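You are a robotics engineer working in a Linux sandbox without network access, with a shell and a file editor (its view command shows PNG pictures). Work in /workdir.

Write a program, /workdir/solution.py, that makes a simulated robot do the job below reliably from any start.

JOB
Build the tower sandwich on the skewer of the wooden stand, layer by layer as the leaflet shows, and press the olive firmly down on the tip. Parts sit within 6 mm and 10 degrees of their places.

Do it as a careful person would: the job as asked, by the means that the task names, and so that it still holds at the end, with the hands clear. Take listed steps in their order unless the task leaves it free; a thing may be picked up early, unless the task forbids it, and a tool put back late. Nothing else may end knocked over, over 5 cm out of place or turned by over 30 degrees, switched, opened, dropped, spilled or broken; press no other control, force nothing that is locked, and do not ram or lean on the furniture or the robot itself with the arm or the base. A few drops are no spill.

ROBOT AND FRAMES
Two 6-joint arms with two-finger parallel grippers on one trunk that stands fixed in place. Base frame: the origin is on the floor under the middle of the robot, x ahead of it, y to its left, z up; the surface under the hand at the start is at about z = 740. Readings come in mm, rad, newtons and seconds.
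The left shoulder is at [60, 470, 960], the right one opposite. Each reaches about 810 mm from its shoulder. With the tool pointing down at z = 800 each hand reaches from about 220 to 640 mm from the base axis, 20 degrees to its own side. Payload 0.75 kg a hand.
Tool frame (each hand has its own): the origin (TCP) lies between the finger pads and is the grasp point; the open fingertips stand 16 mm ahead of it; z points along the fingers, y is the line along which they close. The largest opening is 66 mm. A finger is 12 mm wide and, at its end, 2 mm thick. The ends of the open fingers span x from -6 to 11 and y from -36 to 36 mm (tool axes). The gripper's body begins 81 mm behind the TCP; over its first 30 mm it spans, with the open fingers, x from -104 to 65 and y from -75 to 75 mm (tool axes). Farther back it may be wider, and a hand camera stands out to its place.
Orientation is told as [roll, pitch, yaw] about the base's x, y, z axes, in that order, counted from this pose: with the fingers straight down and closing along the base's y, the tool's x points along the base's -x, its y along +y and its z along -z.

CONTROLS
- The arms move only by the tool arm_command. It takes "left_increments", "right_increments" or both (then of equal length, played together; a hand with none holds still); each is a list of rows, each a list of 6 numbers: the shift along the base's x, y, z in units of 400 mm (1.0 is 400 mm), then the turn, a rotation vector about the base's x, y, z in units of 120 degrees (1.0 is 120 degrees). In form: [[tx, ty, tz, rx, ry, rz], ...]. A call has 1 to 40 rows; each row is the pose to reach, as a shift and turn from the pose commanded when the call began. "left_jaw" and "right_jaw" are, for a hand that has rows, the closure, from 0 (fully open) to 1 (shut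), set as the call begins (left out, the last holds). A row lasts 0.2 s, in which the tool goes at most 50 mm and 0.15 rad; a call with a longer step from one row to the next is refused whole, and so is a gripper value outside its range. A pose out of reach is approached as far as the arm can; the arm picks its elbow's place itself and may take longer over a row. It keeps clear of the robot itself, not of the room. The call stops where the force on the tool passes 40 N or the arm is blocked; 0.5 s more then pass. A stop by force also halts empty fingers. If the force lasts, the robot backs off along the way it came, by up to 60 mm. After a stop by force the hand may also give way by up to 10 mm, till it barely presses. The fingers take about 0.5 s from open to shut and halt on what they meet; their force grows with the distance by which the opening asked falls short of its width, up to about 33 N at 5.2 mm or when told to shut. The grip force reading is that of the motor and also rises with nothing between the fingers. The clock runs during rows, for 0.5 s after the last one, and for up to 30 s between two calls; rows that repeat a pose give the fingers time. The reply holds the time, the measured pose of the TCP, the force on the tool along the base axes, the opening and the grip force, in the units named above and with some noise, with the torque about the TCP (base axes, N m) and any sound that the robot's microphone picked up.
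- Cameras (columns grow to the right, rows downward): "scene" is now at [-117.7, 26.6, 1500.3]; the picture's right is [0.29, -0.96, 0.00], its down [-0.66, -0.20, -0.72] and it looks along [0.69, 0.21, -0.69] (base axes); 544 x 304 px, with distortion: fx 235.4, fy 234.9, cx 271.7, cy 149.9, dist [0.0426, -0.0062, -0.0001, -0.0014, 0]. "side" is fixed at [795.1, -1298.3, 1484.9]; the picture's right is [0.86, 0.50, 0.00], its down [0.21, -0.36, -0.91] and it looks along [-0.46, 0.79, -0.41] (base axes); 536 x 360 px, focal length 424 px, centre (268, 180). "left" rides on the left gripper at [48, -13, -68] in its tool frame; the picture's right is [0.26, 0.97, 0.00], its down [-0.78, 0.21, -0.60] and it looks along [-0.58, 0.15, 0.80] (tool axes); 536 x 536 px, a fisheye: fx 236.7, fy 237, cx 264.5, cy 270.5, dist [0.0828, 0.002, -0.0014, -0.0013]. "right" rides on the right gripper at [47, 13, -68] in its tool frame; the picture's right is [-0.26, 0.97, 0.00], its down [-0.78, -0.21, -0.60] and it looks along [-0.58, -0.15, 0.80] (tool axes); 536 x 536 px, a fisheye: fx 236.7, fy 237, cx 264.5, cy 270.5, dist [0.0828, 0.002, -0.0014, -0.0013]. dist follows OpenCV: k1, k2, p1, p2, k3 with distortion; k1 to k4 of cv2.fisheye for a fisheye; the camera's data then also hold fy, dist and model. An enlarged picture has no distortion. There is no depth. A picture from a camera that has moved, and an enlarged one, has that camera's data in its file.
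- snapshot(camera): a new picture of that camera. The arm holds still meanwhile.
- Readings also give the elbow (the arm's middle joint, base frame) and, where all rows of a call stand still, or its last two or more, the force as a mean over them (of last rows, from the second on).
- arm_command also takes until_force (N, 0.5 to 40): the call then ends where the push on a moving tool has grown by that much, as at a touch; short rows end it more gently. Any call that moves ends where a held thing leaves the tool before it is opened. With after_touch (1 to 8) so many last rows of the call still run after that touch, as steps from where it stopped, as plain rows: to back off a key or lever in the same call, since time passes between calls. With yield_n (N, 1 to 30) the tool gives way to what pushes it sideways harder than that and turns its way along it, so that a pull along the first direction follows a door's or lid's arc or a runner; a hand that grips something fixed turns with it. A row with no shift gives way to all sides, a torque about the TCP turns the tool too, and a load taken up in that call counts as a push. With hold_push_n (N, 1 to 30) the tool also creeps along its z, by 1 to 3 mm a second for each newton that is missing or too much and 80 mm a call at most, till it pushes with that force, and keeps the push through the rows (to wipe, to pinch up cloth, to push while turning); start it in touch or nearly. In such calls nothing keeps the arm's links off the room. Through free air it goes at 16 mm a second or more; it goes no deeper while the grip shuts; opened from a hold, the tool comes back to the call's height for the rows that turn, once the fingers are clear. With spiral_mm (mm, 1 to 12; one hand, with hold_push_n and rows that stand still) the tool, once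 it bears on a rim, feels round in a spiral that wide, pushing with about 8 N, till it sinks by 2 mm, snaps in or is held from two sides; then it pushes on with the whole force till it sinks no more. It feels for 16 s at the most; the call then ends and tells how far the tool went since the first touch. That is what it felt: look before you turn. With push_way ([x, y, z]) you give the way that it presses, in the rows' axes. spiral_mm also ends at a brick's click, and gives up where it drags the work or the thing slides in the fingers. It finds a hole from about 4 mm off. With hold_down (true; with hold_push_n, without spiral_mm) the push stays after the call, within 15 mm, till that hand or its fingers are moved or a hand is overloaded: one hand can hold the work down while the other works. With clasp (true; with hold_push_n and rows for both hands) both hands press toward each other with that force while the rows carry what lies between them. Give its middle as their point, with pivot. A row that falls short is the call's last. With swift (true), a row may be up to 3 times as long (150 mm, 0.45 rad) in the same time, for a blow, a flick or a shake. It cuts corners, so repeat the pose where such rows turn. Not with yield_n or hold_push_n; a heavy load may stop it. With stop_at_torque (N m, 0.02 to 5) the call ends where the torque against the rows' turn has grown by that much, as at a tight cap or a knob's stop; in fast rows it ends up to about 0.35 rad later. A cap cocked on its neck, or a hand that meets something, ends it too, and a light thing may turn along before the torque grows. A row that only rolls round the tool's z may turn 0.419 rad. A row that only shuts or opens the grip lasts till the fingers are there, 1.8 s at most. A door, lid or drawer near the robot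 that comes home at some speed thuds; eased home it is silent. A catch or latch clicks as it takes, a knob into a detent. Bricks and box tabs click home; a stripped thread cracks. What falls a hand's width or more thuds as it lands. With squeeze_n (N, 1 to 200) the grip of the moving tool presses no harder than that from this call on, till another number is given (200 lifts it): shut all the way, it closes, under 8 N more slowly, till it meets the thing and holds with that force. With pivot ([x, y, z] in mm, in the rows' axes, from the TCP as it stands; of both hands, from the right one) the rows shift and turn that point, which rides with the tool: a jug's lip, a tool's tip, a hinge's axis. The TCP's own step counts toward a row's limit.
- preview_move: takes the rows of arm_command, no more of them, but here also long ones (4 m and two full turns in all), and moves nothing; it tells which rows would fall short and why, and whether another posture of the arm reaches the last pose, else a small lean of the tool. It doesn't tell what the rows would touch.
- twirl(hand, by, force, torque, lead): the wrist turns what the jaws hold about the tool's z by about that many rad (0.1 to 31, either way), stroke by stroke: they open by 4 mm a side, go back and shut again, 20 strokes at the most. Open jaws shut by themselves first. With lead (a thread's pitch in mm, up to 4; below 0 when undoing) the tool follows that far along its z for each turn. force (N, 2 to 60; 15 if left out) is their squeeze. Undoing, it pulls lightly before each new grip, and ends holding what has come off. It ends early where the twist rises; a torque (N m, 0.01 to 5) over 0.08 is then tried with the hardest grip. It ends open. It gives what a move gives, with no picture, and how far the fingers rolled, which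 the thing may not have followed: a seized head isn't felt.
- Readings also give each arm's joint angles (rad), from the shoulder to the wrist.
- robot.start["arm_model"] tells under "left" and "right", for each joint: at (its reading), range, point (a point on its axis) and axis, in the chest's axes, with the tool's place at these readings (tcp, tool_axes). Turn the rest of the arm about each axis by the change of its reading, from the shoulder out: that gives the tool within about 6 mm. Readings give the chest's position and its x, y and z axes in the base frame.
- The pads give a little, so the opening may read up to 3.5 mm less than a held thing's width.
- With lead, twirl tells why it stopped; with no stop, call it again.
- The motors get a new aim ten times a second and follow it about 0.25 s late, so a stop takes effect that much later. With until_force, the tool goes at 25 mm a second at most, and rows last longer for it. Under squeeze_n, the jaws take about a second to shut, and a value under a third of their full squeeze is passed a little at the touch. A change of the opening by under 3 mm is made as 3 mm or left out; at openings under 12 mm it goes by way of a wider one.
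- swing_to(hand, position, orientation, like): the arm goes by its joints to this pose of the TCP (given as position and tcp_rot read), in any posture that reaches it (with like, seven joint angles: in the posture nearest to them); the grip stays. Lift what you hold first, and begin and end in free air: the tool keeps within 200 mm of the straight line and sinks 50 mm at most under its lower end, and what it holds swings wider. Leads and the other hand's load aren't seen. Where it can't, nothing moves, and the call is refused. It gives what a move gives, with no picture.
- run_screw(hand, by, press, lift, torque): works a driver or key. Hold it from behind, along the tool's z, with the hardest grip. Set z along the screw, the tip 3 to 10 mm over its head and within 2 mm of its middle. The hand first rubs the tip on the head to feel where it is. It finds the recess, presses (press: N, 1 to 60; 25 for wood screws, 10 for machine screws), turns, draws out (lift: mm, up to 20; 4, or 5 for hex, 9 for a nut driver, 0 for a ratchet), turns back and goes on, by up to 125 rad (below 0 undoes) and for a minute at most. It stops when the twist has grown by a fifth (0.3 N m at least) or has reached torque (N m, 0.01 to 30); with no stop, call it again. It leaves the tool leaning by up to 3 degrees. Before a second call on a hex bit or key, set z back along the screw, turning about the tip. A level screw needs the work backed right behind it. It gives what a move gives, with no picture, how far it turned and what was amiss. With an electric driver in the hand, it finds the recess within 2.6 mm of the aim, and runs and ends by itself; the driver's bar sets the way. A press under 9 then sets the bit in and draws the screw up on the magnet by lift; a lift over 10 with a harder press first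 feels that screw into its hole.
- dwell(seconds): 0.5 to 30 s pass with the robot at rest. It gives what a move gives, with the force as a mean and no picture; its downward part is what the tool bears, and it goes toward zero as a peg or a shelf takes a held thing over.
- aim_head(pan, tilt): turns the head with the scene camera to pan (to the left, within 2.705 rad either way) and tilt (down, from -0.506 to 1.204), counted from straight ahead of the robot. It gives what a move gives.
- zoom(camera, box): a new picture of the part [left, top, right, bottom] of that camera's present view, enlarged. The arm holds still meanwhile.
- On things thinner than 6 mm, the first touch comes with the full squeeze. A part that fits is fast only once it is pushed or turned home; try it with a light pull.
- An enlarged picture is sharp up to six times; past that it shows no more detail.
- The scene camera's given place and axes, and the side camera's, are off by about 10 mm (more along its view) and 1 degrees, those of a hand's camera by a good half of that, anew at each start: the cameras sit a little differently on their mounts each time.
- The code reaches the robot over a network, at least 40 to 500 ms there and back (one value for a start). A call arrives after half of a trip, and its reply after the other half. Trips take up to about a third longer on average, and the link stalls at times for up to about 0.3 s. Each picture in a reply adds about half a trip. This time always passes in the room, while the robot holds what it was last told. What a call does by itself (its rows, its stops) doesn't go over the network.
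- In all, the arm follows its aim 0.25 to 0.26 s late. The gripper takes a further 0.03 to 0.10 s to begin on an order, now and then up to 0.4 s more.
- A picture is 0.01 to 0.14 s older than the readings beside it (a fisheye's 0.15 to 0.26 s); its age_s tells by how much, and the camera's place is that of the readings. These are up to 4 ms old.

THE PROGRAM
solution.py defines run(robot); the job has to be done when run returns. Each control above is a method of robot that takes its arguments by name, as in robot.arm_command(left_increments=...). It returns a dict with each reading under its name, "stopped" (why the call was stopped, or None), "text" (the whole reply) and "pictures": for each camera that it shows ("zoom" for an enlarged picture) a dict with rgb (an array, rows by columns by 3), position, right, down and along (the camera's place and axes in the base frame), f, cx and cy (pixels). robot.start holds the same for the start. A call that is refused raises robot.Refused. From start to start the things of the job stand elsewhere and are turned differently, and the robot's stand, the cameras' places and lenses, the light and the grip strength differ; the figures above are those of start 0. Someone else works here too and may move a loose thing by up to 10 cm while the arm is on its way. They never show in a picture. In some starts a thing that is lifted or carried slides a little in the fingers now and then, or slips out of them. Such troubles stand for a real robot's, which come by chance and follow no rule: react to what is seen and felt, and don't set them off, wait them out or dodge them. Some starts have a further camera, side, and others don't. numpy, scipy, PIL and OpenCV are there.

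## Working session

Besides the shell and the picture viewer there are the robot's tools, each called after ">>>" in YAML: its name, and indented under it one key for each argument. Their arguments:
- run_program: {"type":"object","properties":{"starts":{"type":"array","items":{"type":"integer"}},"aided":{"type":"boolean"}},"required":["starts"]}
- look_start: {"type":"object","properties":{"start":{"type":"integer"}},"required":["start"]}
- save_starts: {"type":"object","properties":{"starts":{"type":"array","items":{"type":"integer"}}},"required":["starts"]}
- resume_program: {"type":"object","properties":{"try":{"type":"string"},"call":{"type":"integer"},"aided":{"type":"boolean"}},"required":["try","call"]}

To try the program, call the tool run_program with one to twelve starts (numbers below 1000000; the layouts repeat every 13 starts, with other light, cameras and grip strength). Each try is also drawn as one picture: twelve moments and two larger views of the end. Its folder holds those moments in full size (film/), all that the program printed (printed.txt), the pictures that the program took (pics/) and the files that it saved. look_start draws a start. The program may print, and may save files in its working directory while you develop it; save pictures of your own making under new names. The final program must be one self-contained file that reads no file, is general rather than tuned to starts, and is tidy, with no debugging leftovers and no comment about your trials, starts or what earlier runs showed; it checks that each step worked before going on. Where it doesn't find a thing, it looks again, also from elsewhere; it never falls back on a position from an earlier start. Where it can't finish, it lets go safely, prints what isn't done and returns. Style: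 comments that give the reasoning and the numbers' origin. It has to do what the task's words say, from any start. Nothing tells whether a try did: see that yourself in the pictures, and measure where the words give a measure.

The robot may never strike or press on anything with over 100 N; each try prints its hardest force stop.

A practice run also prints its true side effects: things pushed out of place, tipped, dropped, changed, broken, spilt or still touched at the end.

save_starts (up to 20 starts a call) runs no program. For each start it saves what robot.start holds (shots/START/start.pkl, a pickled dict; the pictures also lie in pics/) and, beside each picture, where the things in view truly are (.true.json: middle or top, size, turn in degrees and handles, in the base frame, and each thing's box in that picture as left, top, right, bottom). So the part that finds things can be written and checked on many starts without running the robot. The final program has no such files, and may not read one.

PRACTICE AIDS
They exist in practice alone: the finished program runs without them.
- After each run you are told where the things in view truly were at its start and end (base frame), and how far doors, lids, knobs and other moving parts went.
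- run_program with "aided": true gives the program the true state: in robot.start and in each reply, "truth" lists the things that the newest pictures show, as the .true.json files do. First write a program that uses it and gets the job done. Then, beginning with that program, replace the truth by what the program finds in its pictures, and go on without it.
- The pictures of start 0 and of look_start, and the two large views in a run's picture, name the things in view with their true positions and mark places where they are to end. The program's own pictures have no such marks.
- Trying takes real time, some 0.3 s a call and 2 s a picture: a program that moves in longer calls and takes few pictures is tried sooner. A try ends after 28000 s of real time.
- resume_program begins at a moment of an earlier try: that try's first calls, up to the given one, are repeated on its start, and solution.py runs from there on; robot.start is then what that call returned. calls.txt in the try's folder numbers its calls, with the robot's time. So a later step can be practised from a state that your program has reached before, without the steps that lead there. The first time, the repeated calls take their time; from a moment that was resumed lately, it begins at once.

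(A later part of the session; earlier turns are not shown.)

```bash
cd /workdir && cat dev/parts/p6_table.py dev/parts/p7_grips.py dev/parts/p8_scene.py
```

```text
# ---------------------------------------------------------------- the table

def strongest_edge(grey, picture, origin, heading, offsets, half_length, sweep, height):
    """Search lines on the table, across `heading`, for a fall in brightness along it.

    Returns the best heading for each offset and the median fall along that line.
    """
    falls = []
    headings = heading + np.arange(-sweep, sweep + 1e-6, 0.005)
    for angle in headings:
        ahead, along = turn(2, angle).T[:2]
        grid = (np.r_[origin[:2], height] + offsets[:, None, None] * ahead
                + np.linspace(-half_length, half_length, 41)[:, None] * along)
        before, after = (picture.sample(picture.project((grid + side * ahead).reshape(-1, 3))
                                        .reshape(len(offsets), -1, 2), grey) for side in (-2, 2))
        falls.append(np.median(before - after, axis=1))
    return headings[np.argmax(falls, axis=0)], np.max(falls, axis=0)


def find_board(mosaic, inside):
    """The board as a box: going out from a point on it, the first long fall in brightness."""
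    grey, middle, yaw, halves = mosaic.smooth.mean(axis=2), np.r_[inside[:2], 0], 0.0, []
    for quarter, half_length in ((0, 250), (1, 110)):
        reach = []
        for heading in (yaw + quarter * np.pi / 2, yaw + quarter * np.pi / 2 + np.pi):
            offsets = np.arange(20.0, 640)
            headings, falls = strongest_edge(grey, mosaic, middle, heading, offsets, half_length,
                                             0 if reach or quarter else 0.15, BOARD_Z)
            first = np.argmax(falls > min(0.1 * mosaic.white, 0.7 * falls.max()))
            best = first + np.argmax(falls[first:first + 12])
            reach.append(offsets[best])
            if not quarter and len(reach) == 1:
                yaw = headings[best]
        middle = middle + turn(2, yaw)[:, quarter] * (reach[0] - reach[1]) / 2
        halves.append(sum(reach) / 2)
    return Box(*middle[:2], yaw, *halves, 0, BOARD_Z)


def find_leaflet(mosaic, blobs):
    """The leaflet as boxes, from the tower printed in its middle and its lower edge."""
    towers = [b for b in blobs if b.area > 2500 and b.depth.max() < 45
              and (b.window[0].start < 15 or len(b.mask) > 110)]
    if not towers:
        return []
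    tower = max(towers, key=lambda blob: blob.area)
    rim = mosaic.on_level(np.argwhere(tower.mask)[:, ::-1] + tower.corner, TABLE_Z)
    foot = rim[rim[:, 0] < rim[:, 0].min() + 20].mean(axis=0)
    offsets = np.arange(5.0, 70)
    headings, falls = strongest_edge(mosaic.smooth.mean(axis=2), mosaic, foot, np.pi, offsets,
                                     170, 0.5, TABLE_Z)
    yaw = headings[np.argmax(falls)] - np.pi
    back = turn(2, yaw)[:, 0]
    foot = foot - back * offsets[np.argmax(falls)]
    # A tent card 430 mm wide and 300 mm high whose face leans back by 100 mm: five steps.
    return [Box(*(foot + back * 110)[:2], yaw, 110 - 20 * step, 220, 0, TABLE_Z + 60 * (step + 1))
            for step in range(5)]


def grain_of(mosaic, stand):
    """Heading of the wood's grain: the lines along which the disc's brightness is most even."""
    span = np.arange(-62.0, 63)
    offsets = np.stack(np.meshgrid(span, span), axis=-1).reshape(-1, 2)
    offsets = offsets[np.linalg.norm(offsets, axis=1) < 62]
    pixels = mosaic.project(np.c_[stand + offsets, np.full(len(offsets), PLATE_TOP)])
    skewer = mosaic.project([(*stand, PLATE_TOP), (*stand, TIP_Z)])
    across = unit(skewer[1] - skewer[0])[::-1] * [1, -1]
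    wood = np.abs((pixels - skewer[0]) @ across) > 7
    offsets, values = offsets[wood], mosaic.sample(pixels[wood]).mean(axis=1)
    headings, contrasts = np.radians(np.arange(0, 180, 0.5)), []
    for heading in headings:
        line = np.round(offsets @ [-np.sin(heading), np.cos(heading)] / 2).astype(int) + 31
        means = np.bincount(line, values) / np.maximum(np.bincount(line), 1)
        contrasts.append(np.var(means[line]))
    return headings[np.argmax(contrasts)]


# ---------------------------------------------------------------- hole and tip

def ring(radius, level=0.0, count=32):
    """Points of a circle round the z axis, and their outward directions."""
    outward = turn(2, np.arange(count) * 2 * np.pi / count)[:, :, 0]
    return outward * radius + level * UP, outward


def match_edges(picture, plane, points, outward, weights, reach, window=None):
    """The shift along a plane's x and y that lays an outline best on the picture's edges, and
    how well it then fits (0: no better than chance, 1: perfectly).

    Points and directions are in the plane's frame. The outline is wanted on an edge where its
    weight is above zero, and off any edge where it is below. A window gives the half axes of an
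    ellipse outside of which no edge counts.
    """
    pitch = 0.15
    eye = place(np.linalg.inv(plane), picture.frame[None, :3, 3])[0]
    flat = (eye + (points - eye) * eye[2] / (eye[2] - points[:, 2:]))[:, :2]
    low = flat.min(axis=0) - reach
    xs, ys = (np.arange(a, b + 1, pitch) for a, b in zip(low, flat.max(axis=0) + reach))
    grid = np.stack([*np.meshgrid(xs, ys, indexing="ij"), np.zeros((len(xs), len(ys)))], axis=-1)
    pixels = picture.project(place(plane, grid.reshape(-1, 3))).reshape(len(xs), len(ys), 2)
    shade = np.log(picture.sample(pixels, picture.smooth) + 20)
    slopes = np.stack([ndimage.gaussian_filter(shade, (0.8, 0.8, 0), order=order) / pitch
                       for order in ((1, 0, 0), (0, 1, 0))], axis=-1)
    if window is not None:
        slopes[np.linalg.norm(grid[..., :2] / window, axis=2) > 1] = 0
    size = np.round(2 * np.array(reach) / pitch).astype(int) + 1
    scores = np.zeros(size)
    corners = np.round((flat - flat.min(axis=0)) / pitch).astype(int)
    for (i, j), (x, y), weight in zip(corners, unit(outward[:, :2]), weights):
        # Any clear edge counts alike, however strong; edges in the wrong direction are texture.
        across, along = np.moveaxis(np.tanh(np.linalg.norm(
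            slopes[i:i + size[0], j:j + size[1]] @ np.float32([[x, -y], [y, x]]), axis=2) / 0.3), 2, 0)
        scores += weight * (across - 0.6 * along * (weight > 0))
    scores = ndimage.gaussian_filter(scores / weights[weights > 0].sum(), 0.7)
    global SC; SC = scores  # DEV
    shifts = np.moveaxis(np.indices(size), 0, 2) * pitch - reach
    # Of fits that are about equally good, the smaller shift is the likelier.
    best = np.unravel_index(np.argmax(scores - 0.07 * np.sum((shifts / reach) ** 2, axis=2)), size)
    return shifts[best], scores[best]


def sight_hole(picture, piece, squash, leeway):
    """A held piece's pose after the place of its hole in a picture, and how clear that is.

    The hole is 8 mm wide and ringed by a chamfer of 10.6 mm, or by the rim of the cherry tomato's
    flat of 16 mm. Like the whole piece it is squashed by the grip, along the piece's y.
    """
    scale, chamfer = np.array([1, squash, 1]), chamfer_of(piece.kind)
    (outer, outward), (inner, _) = ring((5.3 if chamfer else 8) * scale), ring(4 * scale, -chamfer)
    frame = piece.frame
    for reach in ((leeway, 4), (1, 1)):  # the second time with the perspective put right
        top = frame @ pose(position=UP * piece.kind.height / 2)
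        shift, clarity = match_edges(picture, top, np.r_[outer, inner], np.r_[outward, outward] / scale,
                                     np.repeat([0.7, 1], len(outer)), reach)
        frame = frame @ pose(position=(*shift, 0))
    return Piece(piece.kind, frame), clarity


def sight_outline(picture, piece, squash, leeway):
    """The same for a piece that shows no hole, after its outline."""
    eye = place(np.linalg.inv(piece.frame), picture.frame[None, :3, 3])[0]
    points = vertices(piece.kind) * [1, squash, 1]
    flat = eye + (points - eye) * eye[2] / (eye[2] - points[:, 2:])
    outward = ring(1)[1]
    rim = flat[np.argmax(flat @ outward.T, axis=0)]
    shift, clarity = match_edges(picture, piece.frame, rim, outward, np.ones(len(rim)), (leeway, 3))
    return Piece(piece.kind, piece.frame @ pose(position=(*shift, 0))), clarity


def sight_swing(picture, piece, squash):
    """The pose after the piece's swing between the pads, and how clear that is. It shows in where
    the hole's lower end is seen, against a plain ground, within its upper one."""
    depth = piece.kind.height - 2 * chamfer_of(piece.kind)
    mouth = piece.frame @ pose(position=UP * depth / 2)
    points, outward = ring(4 * np.array([1, squash, 1]), -depth)
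    eye = place(np.linalg.inv(mouth), picture.frame[None, :3, 3])[0]
    far = outward @ unit(eye * [1, 1, 0]) < -0.5  # the upper rim hides the rest
    shift, clarity = match_edges(picture, mouth, points[far], outward[far], np.ones(far.sum()),
                                 (0.3 * depth, 0.15 * depth), window=(3.5, 3.5 * squash))
    # Only a ball can also swing sideways.
    swing = np.array([shift[1] * (piece.kind is CHERRY), -shift[0], 0]) * (1 / depth + 1 / eye[2])
    return Piece(piece.kind, mouth @ pose(from_rotvec(swing)) @ pose(position=-UP * depth / 2)), clarity


def sight_tip(picture, near, leeway):
    """The skewer's x and y from a picture taken aslant from above, and how clear that is.

    Chrome mirrors the room, so only its shape tells: a shaft 5 mm thick that narrows over its
    last 8 mm to a flat of 2.2 mm. An outline has calm outside it, unlike the streaks within.
    """
    for reach in (leeway, 1):
        across = unit(np.cross(np.r_[near, 0] - picture.frame[:3, 3], UP))
        depths = np.tile(np.arange(2.0, 17), 2)[:, None]
        sides = np.repeat([across, -across], len(depths) // 2, axis=0)
        shaft = sides * np.minimum(1.1 + 1.4 * depths / 8, 2.5) - depths * UP
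        flat, round_ = ring(1.1, count=16)
        beyond = round_ @ np.cross(UP, across) > 0
        calm, calm_way = np.r_[shaft, flat[beyond]], np.r_[sides, round_[beyond]]
        weights = np.r_[np.ones(len(shaft) + len(flat)), np.full(len(calm), -0.5)]
        shift, clarity = match_edges(picture, pose(position=(*near, TIP_Z)),
                                     np.r_[shaft, flat, calm + 0.8 * calm_way],
                                     np.r_[sides, round_, calm_way], weights, (reach, reach))
        near = near + shift
    return near, clarity


# ---------------------------------------------------------------- choosing a grip

PINCH = np.array([2.7, 0, 10])  # the point between the pads at which a piece's middle is held
FINGERTIP = np.array([[-2.2, 0, 15.7], [7.7, 0, 15.7]])  # the corners of a finger's end
# A lean is the angle between the fingers and a piece's hole; below zero, the hand camera is on the
# upper side. At -0.7 rad it looks down the hole and passes the skewer by 10 mm, while the block on
# the hand's back is still 19 mm over the board.
BEST_LEAN = -0.7
THREADING_LEANS = (BEST_LEAN, -0.75, -0.66, -0.55, -0.35, -0.87)
FLAT_LEANS = (-1.0, -1.17)  # for the stout pieces at the top, which may be lying on their sides
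# At the end of the arm's reach, only a narrow range of leans and headings will do.
CARRYING_LEANS = (-0.7, -0.55, -0.8, -0.3, 0, 0.3, 0.6, 0.7, 0.76, 0.82, 0.9, 1.0)
HOVER = 45  # the hand looks at a piece from this far over the pose in which it grips it

# A way to grip: `frame` is the piece's pose, turned about its hole to face the hand. On a relay
# the piece is only moved to a better spot. From a cost of 100 on, it can't be done.
Grip = namedtuple("Grip", "cost piece arm lean frame relay", defaults=[None] * 4 + [False])
NO_GRIP = Grip(100)


def hand_on(kind, lean):
    """Tool pose in a piece's frame. The fingertips end 2 mm short of the piece's underside,
    so that they touch neither the board nor the layer below."""
    rotation = leaning(0, lean)
    depth = -((FINGERTIP - PINCH) @ rotation[2]).min()
    return pose(rotation, max(0, depth + 2 - kind.height / 2) * UP - rotation @ PINCH)


def opening_for(kind):
    return min(kind.width + 14, WIDEST)


def raised(tool, height):
    """The pose (or stack) lifted as steeply as the open fingers can pass a piece's sides."""
    closing = tool[..., :3, 1]
    return pose(tool[..., :3, :3], tool[..., :3, 3] + height * unit(UP - closing * closing[..., 2:]))


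def path_costs(arm, paths, ground, things, opening):
    """Cost of each of some paths (poses along the second axis); infinite if it can't be run.

    The fingertips are meant to come near the `ground`, but should keep off the `things`.
    """
    angles = arm.angles_for(paths)
    slack = arm.slack(angles).min(axis=1)
    costs = np.where(slack > 0, 2 * np.maximum(1 - slack / 0.3, 0) ** 2, np.inf)
    usable = np.flatnonzero(slack > 0)
    if len(usable):
        room = arm.clearance(things, angles[usable], opening, table=False).min(axis=1)
        free = (room > 2) & (arm.clearance(ground + BODY, angles[usable], opening).min(axis=1) > 1.2)
        costs[usable] += np.where(free, 5 * np.maximum(1 - room / 12, 0) ** 2, np.inf)
    return costs


def reach_costs(arm, kind, tools, ground, things):
    """Cost of coming down to each of some tool poses with the fingers open."""
    paths = np.stack([raised(tools, height) for height in (0, 12, 27, HOVER)], axis=1)
    return path_costs(arm, paths, ground, things, opening_for(kind))


def grips_on(arm, piece, lean, table):
    """The ways in which an arm can grip a piece where it lies."""
    if is_square(piece.kind):  # by two sides; closing, the jaws turn it by what they are askew
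        turns = [(side * np.pi / 2 + skew, 60 * skew ** 2)
                 for side in range(4) for skew in (0, -0.1, 0.1, -0.2, 0.2, -0.3, 0.3)]
    else:
        turns = [(heading, 0) for heading in np.radians(np.arange(0, 360, 4))]
    ends = [piece.frame]
    if piece.tilt > 1 and piece.kind is not OLIVE:  # on its side, either end may come up
        ends.append(piece.frame @ pose(turn(0, np.pi)))
    frames = np.array([end @ pose(turn(2, heading)) for end in ends for heading, _ in turns])
    handicaps = np.array([handicap for _ in ends for _, handicap in turns])
    # With the jaws closing aslant, one finger would push the piece along the board.
    handicaps = handicaps + 10 * frames[:, 2, 1] ** 2
    costs = handicaps + 4 * abs(lean - BEST_LEAN) + reach_costs(
        arm, piece.kind, frames @ hand_on(piece.kind, lean), [table.board], table.things(piece))
    return [Grip(cost, piece, arm, lean, frame) for cost, frame in zip(costs, frames) if cost < np.inf]


# ---------------------------------------------------------------- what is where

def upright(x, y, z, heading=0.0):
    return pose(turn(2, heading), (x, y, z))


def heading_of(frame):
    return np.arctan2(frame[1, 0], frame[0, 0])


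def silhouette(picture, points):
    """Mask of what a convex body covers in a picture."""
    mask = np.zeros(picture.rgb.shape[:2], np.uint8)
    cv2.fillConvexPoly(mask, cv2.convexHull(picture.project(points).round().astype(np.int32)), 1)
    return mask > 0


def cover(picture, piece, scale=1.0):
    """Mask of a piece in a picture, made smaller or larger about its middle."""
    return silhouette(picture, piece.middle + scale * (piece.surface - piece.middle))


class Table:
    """What is known of the things on the table."""

    def __init__(self):
        self.stand = None  # x, y of the skewer
        self.grain = 0.0  # heading of the stand's wood grain, to which the squares are laid
        self.board = None
        self.leaflet = []
        self.pieces = []  # those that lie about
        self.built = 0  # how many layers are on the skewer
        self.view = None  # the last overview in which everything was accounted for

    def layer(self, number):
        """A layer of the recipe in its place."""
        kind = RECIPE[number]
        return Piece(kind, upright(*self.stand, UNDERSIDES[number] + kind.height / 2, self.grain))

    def grown(self, built):
        """The table as it will be with so many layers."""
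        later = copy(self)
        later.built = built
        return later

    def missing(self):
        return Counter(RECIPE[self.built:]) - Counter(piece.kind for piece in self.pieces)

    def tower(self):
        """Posts for the stand's disc and for each layer, however that is turned."""
        return [post(*self.stand, PLATE.width / 2, PLATE_TOP)] + [
            post(*self.stand, np.linalg.norm(vertices(kind)[:, :2], axis=1).max(), foot + kind.height)
            for kind, foot in zip(RECIPE[:self.built], UNDERSIDES)]

    def loose(self, without=None):
        return self.leaflet + [box_around(piece) for piece in self.pieces if piece is not without]

    def supports(self):
        """What a piece can lie or lean on: table, board, the stand's disc, and other pieces."""
        return ([Box(0, 0, 0, 2000, 2000, 0, TABLE_Z), self.board, self.tower()[0]]
                + [box_around(piece) for piece in self.pieces if piece.tilt < 0.15])

    def things(self, without=None):
        # The skewer counts thicker than it is, as a knock at its tip would topple the stand.
        return self.loose(without) + self.tower() + [post(*self.stand, 7, TIP_Z + 5)]

    def boxes(self):
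        return [self.board] + self.things()

    def shades(self, picture):
        """Masks of the stand's disc and of the layers in a picture, with 2 mm to spare."""
        posts = self.tower()
        masks = [silhouette(picture, np.r_[ring(box.corner + 2, foot)[0], ring(box.corner + 2, box.top + 2)[0]]
                            + [*self.stand, 0]) for box, foot in zip(posts, [BOARD_Z, *UNDERSIDES])]
        return masks[0], np.any([masks[0] & False] + masks[1:], axis=0)

    def find_stand(self, mosaic):
        """The stand's disc is by far the broadest patch of colour."""
        depth = ndimage.distance_transform_edt(ndimage.binary_fill_holes(mosaic.vivid))
        if depth.max() < 55:
            raise Trouble("the stand isn't to be seen")
        deepest = np.unravel_index(depth.argmax(), depth.shape)[::-1]
        middle = mosaic.on_level(deepest, PLATE_TOP - PLATE.height / 2)[0]
        near = silhouette(mosaic, ring(PLATE.width / 2 + 22)[0] + middle)
        disc = max(find_blobs(mosaic, mosaic.vivid & near), key=lambda blob: blob.area)
        self.stand = fit_pose(PLATE, upright(*middle), [Outline(disc, middle)],
                              [20, 20, 0.1, 1e-3, 1e-3, 1e-3])[0][:2, 3]

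    def count_layers(self, mosaic, changed):
        """The next layer has arrived if its place has changed, and to its colour."""
        self.built = min(self.built, len(RECIPE) - 1)  # the olive alone can come off again
        layer = self.layer(self.built)
        patch = Blob(mosaic, np.s_[0:, 0:], cover(mosaic, layer, 0.75))
        note("  grown?", "%.2f %.1f" % (changed[patch.mask].mean(), patch.colour_cost(layer.kind, mosaic.white)), patch.hsv / [1, 1, mosaic.white])  # DEV
        if changed[patch.mask].mean() > 0.6 and patch.colour_cost(layer.kind, mosaic.white) < 15:
            self.built += 1

    def add_pieces(self, picture, least, changed=False):
        """Find the missing pieces among the patches of colour that no known thing explains.
        What has changed on a known thing is a piece that has fallen on it."""
        known, layers = self.shades(picture)
        for piece in self.pieces:
            known |= cover(picture, piece, 1.15)
        blobs = []
        for blob in find_blobs(picture, picture.vivid & ~layers & (~known | changed), least):
            spot = picture.on_level(blob.middle, TABLE_Z)[0]
            if (WORK_X[0] < spot[0] < WORK_X[1] and WORK_Y[0] < spot[1] < WORK_Y[1]
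                    and not (self.leaflet and sideways(self.leaflet[:1], spot)[0] < 0)):
                blobs.append(blob)
        found = identify(blobs, list(self.missing().elements()), picture.white, self.supports())
        if len(found) < 5: [note("  found", str(p), "tilt %.2f" % p.tilt) for p in found]  # DEV
        self.pieces += found

    def read(self, mosaic):
        """Bring everything up to date from an overview."""
        self.find_stand(mosaic)
        if self.view is None:
            self.board = find_board(mosaic, self.stand)
            self.leaflet = find_leaflet(mosaic, find_blobs(mosaic, least=200))
            self.grain, self.view = grain_of(mosaic, self.stand), mosaic
        changed = mosaic.changes(self.view)
        self.count_layers(mosaic, changed)
        bared = changed & self.view.vivid & ~mosaic.vivid
        in_sight = ~np.any(self.shades(mosaic), axis=0)

        def has_gone(piece):  # what the tower hides is taken to lie where it was last seen
            patch = cover(mosaic, piece) & in_sight
            return max(changed[patch].sum() / 0.6, bared[patch].sum() / 0.1) > patch.sum() + 20

        self.pieces = [piece for piece in self.pieces if not has_gone(piece)]
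        self.add_pieces(mosaic, 200, ndimage.binary_opening(changed, np.ones((5, 5))))
        if not self.missing() and self.built < len(RECIPE):
            self.view = mosaic
        note("table", self.built, self.stand, "%.1f" % np.degrees(self.grain), len(self.pieces), [k.name for k in self.missing().elements()])  # DEV
```

```bash
cd /workdir && cat dev/parts/p9_plan.py dev/parts/pa_job.py
```

```text
# ---------------------------------------------------------------- planning

# Setting a piece down and taking it again is worth a skew of 0.2 rad or a gap of only 2 mm.
DETOUR = 6


def cheapest(entries):
    return min(entries, key=lambda entry: entry.cost, default=NO_GRIP)


def sighting_shift(arm, heading):
    """With the piece so far aside, the hand camera sees the tip past it and the fingers."""
    return turn(2, heading) @ np.array([60, 45 * arm.sign, 0])


def carrying_grips(arms, piece, table):
    """For each arm and lean, the best grip with which a piece can be moved."""
    return (cheapest(grips_on(arm, piece, lean, table)) for lean in CARRYING_LEANS for arm in arms)


def hemmed_in(arms, table):
    """The pieces that the growing tower would make much harder to grip, or impossible."""
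    for piece in table.pieces:
        later = table.grown(max(n for n, kind in enumerate(RECIPE) if kind is piece.kind))
        later.pieces = []
        if all(grip.cost > DETOUR for grip in carrying_grips(arms, piece, later)):
            now, then = (cheapest(carrying_grips(arms, piece, t)).cost for t in (table, later))
            if then > now + 3:
                yield piece


class Planner:
    """Plans the way of a piece onto the skewer, with the tower as it will be at that kind's turn."""

    def __init__(self, arms, table, kind):
        self.arms, self.kind, self.now = arms, kind, table
        self.table = table.grown(RECIPE.index(kind, table.built))

    def release_level(self, hand):
        """Height of the piece's middle when it is let go: just over the layer below, which the
        fingertips are not to touch either."""
        fingertips = place(hand, FINGERTIP)[:, 2].min()
        return UNDERSIDES[self.table.built] + max(self.kind.height / 2 + 1, 3 - fingertips)

    def threading(self, arm, hand):
        """Cost and heading of the best way down the skewer, for a hand placed so on the piece."""
        table, kind = self.table, self.kind
        headings = np.radians(np.arange(-180, 180, 2.0))
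        if is_square(kind):  # the leaflet shows the squares' sides in line
            askew = (headings - table.grain + np.pi / 4) % (np.pi / 2) - np.pi / 4
            headings, handicaps = headings[np.abs(askew) < 0.5], (askew[np.abs(askew) < 0.5] / 0.03) ** 2
        else:
            headings, handicaps = headings[::2], 0
        levels = np.linspace(TIP_Z + 22 + kind.height / 2, self.release_level(hand), 10)
        paths = pose(turn(2, headings[:, None] + 0 * levels), np.c_[[table.stand] * 10, levels]) @ hand
        aside = pose(paths[:, 0, :3, :3], paths[:, 0, :3, 3] + sighting_shift(arm, headings))
        paths = np.concatenate([aside[:, None], paths, paths[:, -1:] @ pose(position=-45 * UP)], axis=1)
        costs = handicaps + path_costs(arm, paths, [table.board] + table.tower(),
                                       table.loose() + [post(*table.stand, 2.5, TIP_Z)], opening_for(kind))
        return costs.min(), headings[np.argmin(costs)]

    @cached_property
    def ways(self):
        """The arms and leans with which the piece can be threaded, and their costs."""
        costs = {(arm, lean): self.threading(arm, hand_on(self.kind, lean))[0]
                 for arm in self.arms for lean in THREADING_LEANS + FLAT_LEANS * is_stout(self.kind)}
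        return {way: cost for way, cost in costs.items() if cost < np.inf}

    def staging(self, arm, hand, without=None):
        """Cost and pose of the best free spot on the board on which this hand can set the piece
        down level, and from which it can then be threaded."""
        kind, board, things = self.kind, self.table.board, self.table.things(without)
        ranked = sorted(self.ways, key=lambda way: -self.ways[way] - 4 * abs(way[1] - BEST_LEAN))
        takers = dict(ranked)  # each arm with its best lean
        spots = np.stack(np.meshgrid(np.arange(-board.half_x, board.half_x, 25) + board.x,
                                     np.arange(-300, 500, 25), [BOARD_Z + kind.height / 2]), -1).reshape(-1, 3)
        room = np.minimum(sideways(things, spots).min(axis=1), -sideways([board], spots)[:, 0] + 10)
        room -= 0.7 * kind.width
        headings = np.arange(36) * np.pi / 18
        # A square can be taken again by any of its sides, a round piece anyhow.
        alike = 9 if is_square(kind) else 1
        best = (np.inf, None)
        near = np.linalg.norm(spots[:, :2] - [400, self.table.stand[1]], axis=1)
        for index in [i for i in np.argsort(near - 6 * np.minimum(room, 25)) if room[i] > 6][:60]:
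            frames = pose(turn(2, headings), spots[index])
            costs = reach_costs(arm, kind, frames @ hand, [board], things)
            if costs.min() < best[0]:
                taking = np.min([reach_costs(taker, kind, frames @ hand_on(kind, lean), [board], things)
                                 for taker, lean in takers.items()] + [np.full(36, 100)], axis=0)
                costs += np.tile(taking.reshape(-1, alike).min(axis=0), 36 // alike)
                costs += max(25 - room[index], 0) / 10
                if costs.min() < best[0]:
                    best = (costs.min(), frames[np.argmin(costs)])
            if best[0] < 0.5:
                break
        return best

    def direct(self, pieces):
        """The best grip with which one of these pieces can be taken straight to the skewer."""
        return cheapest(grip._replace(cost=grip.cost + cost) for (arm, lean), cost in self.ways.items()
                        for piece in pieces for grip in grips_on(arm, piece, lean, self.now))

    def relay(self, pieces, best=NO_GRIP):
        """The best grip with which one of them can be moved to a better spot, if it beats `best`."""
        grips = [grip for piece in pieces for grip in carrying_grips(self.arms, piece, self.now)]
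        for grip in sorted(grips, key=lambda grip: grip.cost):
            if grip.cost + DETOUR < best.cost:
                cost = self.staging(grip.arm, hand_on(self.kind, grip.lean), grip.piece)[0]
                best = cheapest([best, grip._replace(cost=grip.cost + DETOUR + cost, relay=True)])
        return best


# ---------------------------------------------------------------- the job

SQUEEZE = 5  # N; soft food keeps a dent from about 7 N on
ATTEMPTS = 12  # for each layer
# At this lean the fingers' lower edge, which slants by 23 degrees, lies level. PAD is the point on
# it, 12 mm from the tip, with which the olive is pressed: shut, the fingers are 14 mm wide there.
PRESSING_LEAN, PAD = -1.17, np.array([-6.9, 0, 4.6])


class Job:
    def __init__(self, robot):
        self.link = Link(robot)
        self.arms = [Arm(self.link, "left"), Arm(self.link, "right")]
        self.scene_error = np.zeros(6)
        self.table = Table()
        self.sought = Counter()  # the pieces that the hand cameras have last sought in vain
        self.moves = Counter()  # how often each kind has been moved before its turn
        self.pressed = False
        self.draw = np.random.default_rng(0).uniform

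    # Looking

    def parking(self, arm):
        """Before its own shoulder and high up, a hand hides nothing of the table."""
        return pose(leaning(0, 0.3), (300, arm.sign * 520, 1120))

    def park(self, arm):
        if np.linalg.norm(gap(arm.tool, self.parking(arm))[:3]) > 40:
            arm.travel(self.parking(arm), self.table.boxes(), rest=0)

    def clear_view(self):
        """Lift the hands over the height of skewer and leaflet, wherever those are, and park."""
        for arm in self.arms:
            arm.glide(shifted(arm.tool, UP * max(1090 - arm.tool[2, 3], 0)), rest=0)
        for arm in self.arms:
            arm.travel(self.parking(arm), [Box(500, 100, 0, 400, 700, 0, TIP_Z + 20)], rest=0)
        eye = np.array(self.link.robot.start["pictures"]["scene"]["position"])
        ahead = np.array([470, np.mean(WORK_Y), BOARD_Z]) - eye
        self.link.command("aim_head", pan=0.0, tilt=float(np.arctan2(-ahead[2], ahead[0])))
        self.link.command("dwell", seconds=0.5)

    def overview(self):
        """The table, stitched from six enlarged parts of the scene camera's view."""
        wide = self.link.picture("scene")
        tiles = []
        xs, ys = np.array([WORK_X[0], 480, WORK_X[1]]), np.linspace(*WORK_Y, 4)
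        for i in range(2):
            for j in range(3):
                corners = wide.project([(x, y, BOARD_Z) for x in xs[i:i + 2] for y in ys[j:j + 2]])
                low = np.maximum(corners.min(axis=0) - 3, 0)
                high = np.minimum(corners.max(axis=0) + 3, wide.size)
                tiles.append(self.link.picture("scene", np.r_[low, high]))
        mosaic = stitch(wide, tiles)
        mosaic.frame = nudged(mosaic.given, self.scene_error)
        stamp(mosaic)  # DEV
        return mosaic

    def survey(self):
        for arm in self.arms:
            self.park(arm)
        snap(self)  # DEV
        self.table.read(self.overview())

    def search(self):
        """Seek the missing pieces with the hand cameras: round the stand, then all over the table."""
        table = self.table
        everywhere = np.mgrid[260:800:90, -450:700:90, BOARD_Z:BOARD_Z + 1].reshape(3, -1).T
        for marks, count in ((ring(120, count=10)[0] + [*table.stand, BOARD_Z], 3), (everywhere, 6)):
            for arm in self.arms:
                for tool in viewpoints(arm, marks, table.boxes(), count, self.draw):
                    if table.missing():
                        arm.travel(tool, table.boxes(), margin=40)
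                        table.add_pieces(arm.look(), 110)
                self.park(arm)
        self.sought = table.missing()

    def prepare(self):
        """Find the things, and calibrate arms and cameras on the pieces' holes."""
        self.clear_view()
        mosaic, table = self.overview(), Table()
        table.read(mosaic)
        self.table = table
        marked = [p for p in table.pieces if p.blob.hole is not None and p.tilt < 0.7]
        if len(marked) < 6:
            raise Trouble("too few of the pieces are to be seen")
        views = [[], []]
        for close in (False, True):
            marks = np.array([top_of(piece) for piece in marked])
            for arm, pictures in zip(self.arms, views):
                for tool in viewpoints(arm, marks, table.boxes(), 12, self.draw, close):
                    arm.travel(tool, table.boxes(), margin=30 if close else 50)
                    pictures.append(arm.look())
                self.park(arm)
            self.scene_error, agreeing = calibrate(self.arms, views, mosaic, marked)
            if min(agreeing) < 30:  # there are 21 unknowns to an arm
                raise Trouble("the cameras don't agree on where the pieces are")
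            mosaic.frame = nudged(mosaic.given, self.scene_error)
            self.table = table = Table()
            table.read(mosaic)
            note("agreeing", *agreeing)  # DEV
        note("board", np.array(table.board), np.array(table.leaflet[:1]))  # DEV
        for a in self.arms: note(np.round(np.where(Arm.SPREAD < 0.5, 1000, 1) * a.errors, 1))  # DEV

    def choose(self):
        """How to take which piece next."""
        table, kind = self.table, RECIPE[self.table.built]

        def move(piece):
            self.moves[piece.kind] += 1
            return Planner(self.arms, table, piece.kind).relay([piece])

        def first_of(pieces):  # no kind is moved about more than twice
            grips = (move(piece) for piece in pieces if self.moves[piece.kind] < 2)
            return next((grip for grip in grips if grip.relay), NO_GRIP)

        grip = first_of(hemmed_in(self.arms, table))
        pieces = [piece for piece in table.pieces if piece.kind is kind]
        if grip is NO_GRIP:
            planner = Planner(self.arms, table, kind)
            grip = planner.relay(pieces, planner.direct(pieces))
        if grip.cost >= NO_GRIP.cost and pieces:  # its neighbours may be in the hand's way
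            apart = {piece: np.linalg.norm(piece.middle - pieces[0].middle) for piece in table.pieces}
            grip = first_of(piece for piece in sorted(apart, key=apart.get) if 0 < apart[piece] < 100)
        if grip.cost >= NO_GRIP.cost:
            raise Trouble(f"no {kind.name} lies where it can be gripped")
        note("LAYER", table.built + 1, str(grip.piece), "tilt %.2f" % grip.piece.tilt, grip.arm.side, "lean", grip.lean, "cost %.1f" % grip.cost, "heading %.0f" % np.degrees(heading_of(grip.frame)), "RELAY" * grip.relay)  # DEV
        return grip

    # Picking up and setting down

    def locate(self, arm, piece):
        """A piece's pose from the hand camera. The overview's slanting look helps with the tilt."""
        picture = arm.look(piece.middle, piece.kind.width * 0.7 + 14)
        outlines = [outline_of(picture, piece, 12)]
        frame, misfit = explain(piece.kind, outlines, self.table.supports())
        note("  locate", frame[:3, 3] - piece.middle, frame[:3, 2], "%.2f" % misfit)  # DEV
        if piece.blob and np.linalg.norm(frame[:3, 3] - piece.middle) < 5:
            outlines.append(Outline(piece.blob, piece.middle))
            outlines[1].noise *= 2
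            frame, misfit = explain(piece.kind, outlines, self.table.supports())
            note("    both", frame[:3, 3] - piece.middle, frame[:3, 2], "%.2f" % misfit)  # DEV
        if misfit > 1.8:
            raise Trouble(f"the {piece.kind.name} doesn't lie as it seemed to")
        return frame

    def take(self, grip):
        """Grip a piece and lift it."""
        arm, piece, kind, table = grip.arm, grip.piece, grip.piece.kind, self.table
        hand = hand_on(kind, grip.lean)
        for _ in range(3):
            arm.travel(raised(grip.frame @ hand, HOVER), table.boxes(), opening=opening_for(kind))
            table.pieces.remove(piece)  # if it isn't found here, it has to be sought anew
            piece = Piece(kind, self.locate(arm, piece), piece.blob)
            table.pieces.append(piece)
            grips = grips_on(arm, piece, grip.lean, table)
            if not grips:
                raise Trouble(f"the {kind.name} can't be gripped as planned")
            grip = min(grips, key=lambda other: other.cost + 20 * np.linalg.norm(
                gap(arm.tool, other.frame @ hand)[3:]))
            step = gap(arm.tool, raised(grip.frame @ hand, HOVER))
            if np.linalg.norm(step[:2]) < 10 and np.linalg.norm(step[3:]) < 0.25:
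                break
        arm.glide(raised(grip.frame @ hand, piece.surface[:, 2].max() - piece.middle[2] + 10), rest=1)
        try:
            arm.settle(grip.frame @ hand, level=1.5, stride=6)
            note("  at grip", gap(grip.frame @ hand, arm.tool) * [1, 1, 1, 57.3, 57.3, 57.3])  # DEV
            arm.follow([], rest=5, opening=0, squeeze_n=SQUEEZE)
            frame = np.linalg.inv(arm.tool) @ grip.frame
            frame[1, 3] = 0  # the jaws have centred it, and turned it square to themselves
            frame[:3, :3] = from_rotvec(np.cross(frame[:3, 1], [0, 1, 0])) @ frame[:3, :3]
            arm.held = Piece(kind, frame)
            self.check_grip(arm)
        except Trouble:
            self.leave(arm, kind)
            raise
        table.pieces.remove(piece)
        arm.glide(raised(arm.tool, HOVER), rest=0)
        self.check_grip(arm)

    def check_grip(self, arm):
        """Soft food gives by an eighth in the grip, and the pads by a little more."""
        kind, width = arm.held.kind, arm.reading("width")
        if not 0.75 * kind.width - 2 < width < kind.width + 4:
            raise Trouble(f"the {kind.name} isn't in the fingers as it should be")

    def measure_held(self, arm, swing=False):
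        """Find the held piece's hole, as it may have slid; returns by how much it has."""
        self.check_grip(arm)
        held, tool = arm.held, arm.tool
        picture = arm.look((tool @ held.frame)[:3, 3], 20)
        picture.frame = np.linalg.inv(tool) @ picture.frame
        squash = min((arm.reading("width") + 1) / held.kind.width, 1)
        if held.kind is OLIVE:
            found, clarity = sight_outline(picture, held, squash, 8)
        else:
            found, clarity = sight_hole(picture, held, squash, 11)
        swung, sure = sight_swing(picture, found, squash) if swing and held.kind is not OLIVE else (found, 0)
        note("  held", (np.linalg.inv(held.frame) @ found.frame)[:2, 3], "%.2f" % clarity, "swing %.1f %.2f" % (np.degrees(to_rotvec((np.linalg.inv(held.frame) @ swung.frame)[:3, :3])[1]), sure), "width", arm.reading("width"), arm.reading("gripper_force"))  # DEV
        if clarity < 0.38:
            raise Trouble(f"the {held.kind.name} sits awry in the fingers")
        arm.held = swung if sure > 0.56 else found
        return np.linalg.norm(found.middle - held.middle)

    def leave(self, arm, kind):
        """Open the fingers round a piece that lies on the table, and lift them off it."""
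        arm.held = None
        arm.follow([], rest=2, opening=opening_for(kind))
        arm.glide(raised(arm.tool, HOVER), rest=0)

    def set_down(self, arm):
        """Lay the held piece level on a free spot of the board."""
        kind, table = arm.held.kind, self.table
        hand = np.linalg.inv(arm.held.frame)
        # A little higher, if the fingertips would touch the board first.
        hand = shifted(hand, UP * max(0.5, 2.5 - kind.height / 2 - place(hand, FINGERTIP)[:, 2].min()))
        frame = Planner(self.arms, table, kind).staging(arm, hand)[1]
        if frame is None:
            raise Trouble(f"there is no room to set the {kind.name} down")
        note("  set down at", frame[:3, 3], "%.0f" % np.degrees(heading_of(frame)))  # DEV
        arm.travel(raised(frame @ hand, HOVER), table.boxes(), rest=1)
        try:
            arm.glide(raised(frame @ hand, 10), rest=1)
            arm.settle(frame @ hand, level=3, stride=4)
        finally:  # if it has slid, it meets the board sooner
            table.pieces.append(Piece(kind, frame))
            self.leave(arm, kind)

    # Threading

    def aim(self, arm):
        """Bring the held piece's hole over the tip. Returns the tool's pose as a function of the
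        height of the piece's middle."""
        kind, table = arm.held.kind, self.table
        cost, heading = Planner(self.arms, table, kind).threading(arm, np.linalg.inv(arm.held.frame))
        if cost == np.inf:
            raise Trouble(f"the {kind.name} sits awry in the fingers")
        skewer, over = table.stand, TIP_Z + kind.height / 2

        def tool_at(level):
            return upright(*skewer, level, heading) @ np.linalg.inv(arm.held.frame)

        arm.travel(shifted(tool_at(over + 22), sighting_shift(arm, heading)), table.boxes())
        skewer, clarity = sight_tip(arm.look(np.r_[skewer, TIP_Z - 8], 25), skewer, 7)
        note("  tip", skewer - table.stand, "%.2f" % clarity, "heading %.0f cost %.1f" % (np.degrees(heading), cost))  # DEV
        if clarity < 0.35:
            raise Trouble("the skewer's tip isn't where it should be")
        arm.glide(tool_at(over + 20), rest=1)
        for _ in range(3):
            slid = self.measure_held(arm)
            arm.settle(tool_at(over + 6), height=4, stride=6)
            if slid < 1.5:
                return tool_at
        raise Trouble(f"the {kind.name} keeps sliding in the fingers")

    def thread(self, arm):
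        """Take the held piece down the skewer and leave it on the layer below."""
        kind = arm.held.kind
        tool_at = self.aim(arm)
        end = Planner(self.arms, self.table, kind).release_level(np.linalg.inv(arm.held.frame))
        level = TIP_Z - 10 + kind.height / 2
        try:
            arm.glide(tool_at(level), stride=4)
            note("  through", gap(tool_at(level), arm.tool)[:3])  # DEV
            # Had it met the tip beside the hole, it would have been pushed aside in the fingers.
            if self.measure_held(arm) > 3:
                raise Trouble(f"the {kind.name} has missed the tip")
        except Trouble:
            arm.glide(shifted(arm.tool, 45 * UP), stride=6)
            raise
        try:
            for level in np.linspace(level, end + 6, max(int((level - end + 54) / 60), 0) + 1)[1:]:
                arm.glide(tool_at(level), stride=10, rest=1)
            arm.settle(tool_at(end), level=2.5, height=2.5, stride=3, rest=2)
            note("  down", gap(tool_at(end), arm.tool)[:3], arm.reading("force"), arm.reading("width"))  # DEV
        finally:  # wherever the way down ends, the piece slides on by itself
            arm.held = None
            arm.follow([], rest=2, opening=opening_for(kind))
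            arm.glide(arm.tool @ pose(position=-45 * UP), rest=1)
        arm.look(np.r_[self.table.stand, end], 40)  # DEV

    def press(self):
        """Press on the olive's flat top with the side of the shut fingers till it snaps home."""
        table = self.table
        axes = leaning(np.radians(np.arange(0, 360, 5)), PRESSING_LEAN)
        tools = pose(axes, np.r_[table.stand, UNDERSIDES[-1] + OLIVE.height] - axes @ PAD)
        paths = np.stack([raised(tools, height) for height in (35, 0, -8)], axis=1)
        costs = np.array([path_costs(arm, paths, [table.board] + table.tower()[:-1], table.loose(), 1)
                          for arm in self.arms])
        if costs.min() == np.inf:
            raise Trouble("no hand can reach the top of the olive")
        # Of the ways that cost alike, the one with the most room in the joints.
        costs -= 0.1 * np.array([arm.slack(arm.angles_for(tools)) for arm in self.arms])
        side, way = np.unravel_index(costs.argmin(), costs.shape)
        arm, tool = self.arms[side], tools[way]
        note("PRESS", arm.side, way * 5, "%.2f" % costs.min())  # DEV
        arm.travel(raised(tool, 35), table.boxes(), opening=0, squeeze_n=SQUEEZE)
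        arm.settle(raised(tool, 5), level=1.5, height=2.5, stride=6)
        self.link.sounds = ""
        # The arm gives by 1 mm for 2 N, so each step of 3 mm presses by 6 N more. It snaps at about
        # 12 N, where 17 are read, and sinks by 2 mm; a hand 9 mm lower has slid off.
        for _ in range(16):
            sunk = tool[2, 3] - arm.tool[2, 3]
            if arm.follow(arm.line(arm.tool, raised(tool, -sunk - 3), 15), rest=4):
                break
            note("  press", gap(tool, arm.tool)[:3], arm.reading("mean force"))  # DEV
            if "snap" in self.link.sounds or arm.reading("mean force")[2] > 30 or sunk > 9:
                break
        self.pressed = "snap" in self.link.sounds
        arm.follow(arm.line(arm.tool, raised(arm.tool, 60), 8))
        arm.look(np.r_[table.stand, TIP_Z], 40)  # DEV
        if not self.pressed:
            raise Trouble("the olive hasn't snapped home")

    # The whole job

    def holders(self):
        """The arms that still hold a piece. Where it has slipped out, the fingers have shut."""
        for arm in self.arms:
            if arm.reading("width") < 5:
                arm.held = None
        return [arm for arm in self.arms if arm.held]

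    def advance(self):
        """Look at the table, and do what is then to be done next. Returns whether all is done."""
        table = self.table
        self.survey()
        if self.holders():  # after a mishap, it is laid down and taken afresh
            self.set_down(self.holders()[0])
        elif table.built == len(RECIPE):
            if self.pressed:
                return True
            self.press()
        else:
            kind = RECIPE[table.built]
            if table.missing() - self.sought or all(p.kind is not kind for p in table.pieces):
                self.search()
            grip = self.choose()
            self.take(grip)
            if grip.relay:
                self.set_down(grip.arm)
            else:
                self.measure_held(grip.arm, swing=True)
                self.thread(grip.arm)
        return False

    def build(self):
        """Work till all is done, or till one layer has used up its attempts."""
        attempts, prepared = Counter(), False
        while attempts[self.table.built] < ATTEMPTS:
            attempts[self.table.built] += 1
            try:
                if not prepared:
                    self.prepare()
                    prepared = True
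                if self.advance():
                    return True
            except (Trouble, ValueError) as trouble:  # the latter where a picture makes no sense
                trace()  # DEV
                print(f"Layer {min(self.table.built + 1, len(RECIPE))}: {trouble}.")
        return False

    def give_up(self):
        """Lay down what is held, and take the hands away."""
        try:
            for arm in self.holders():
                self.set_down(arm)
            for arm in self.arms if self.table.board else []:
                self.park(arm)
        except Trouble as trouble:
            print(f"The hands aren't clear: {trouble}.")


def run(robot):
    job = Job(robot)
    if job.build():
        print("All layers are on the skewer, and the olive has snapped home.")
        return
    job.give_up()
    left = [kind.name for kind in RECIPE[job.table.built:]]
    print("Not done:", ", ".join(left + ["pressing the olive down"]) + ".")
```

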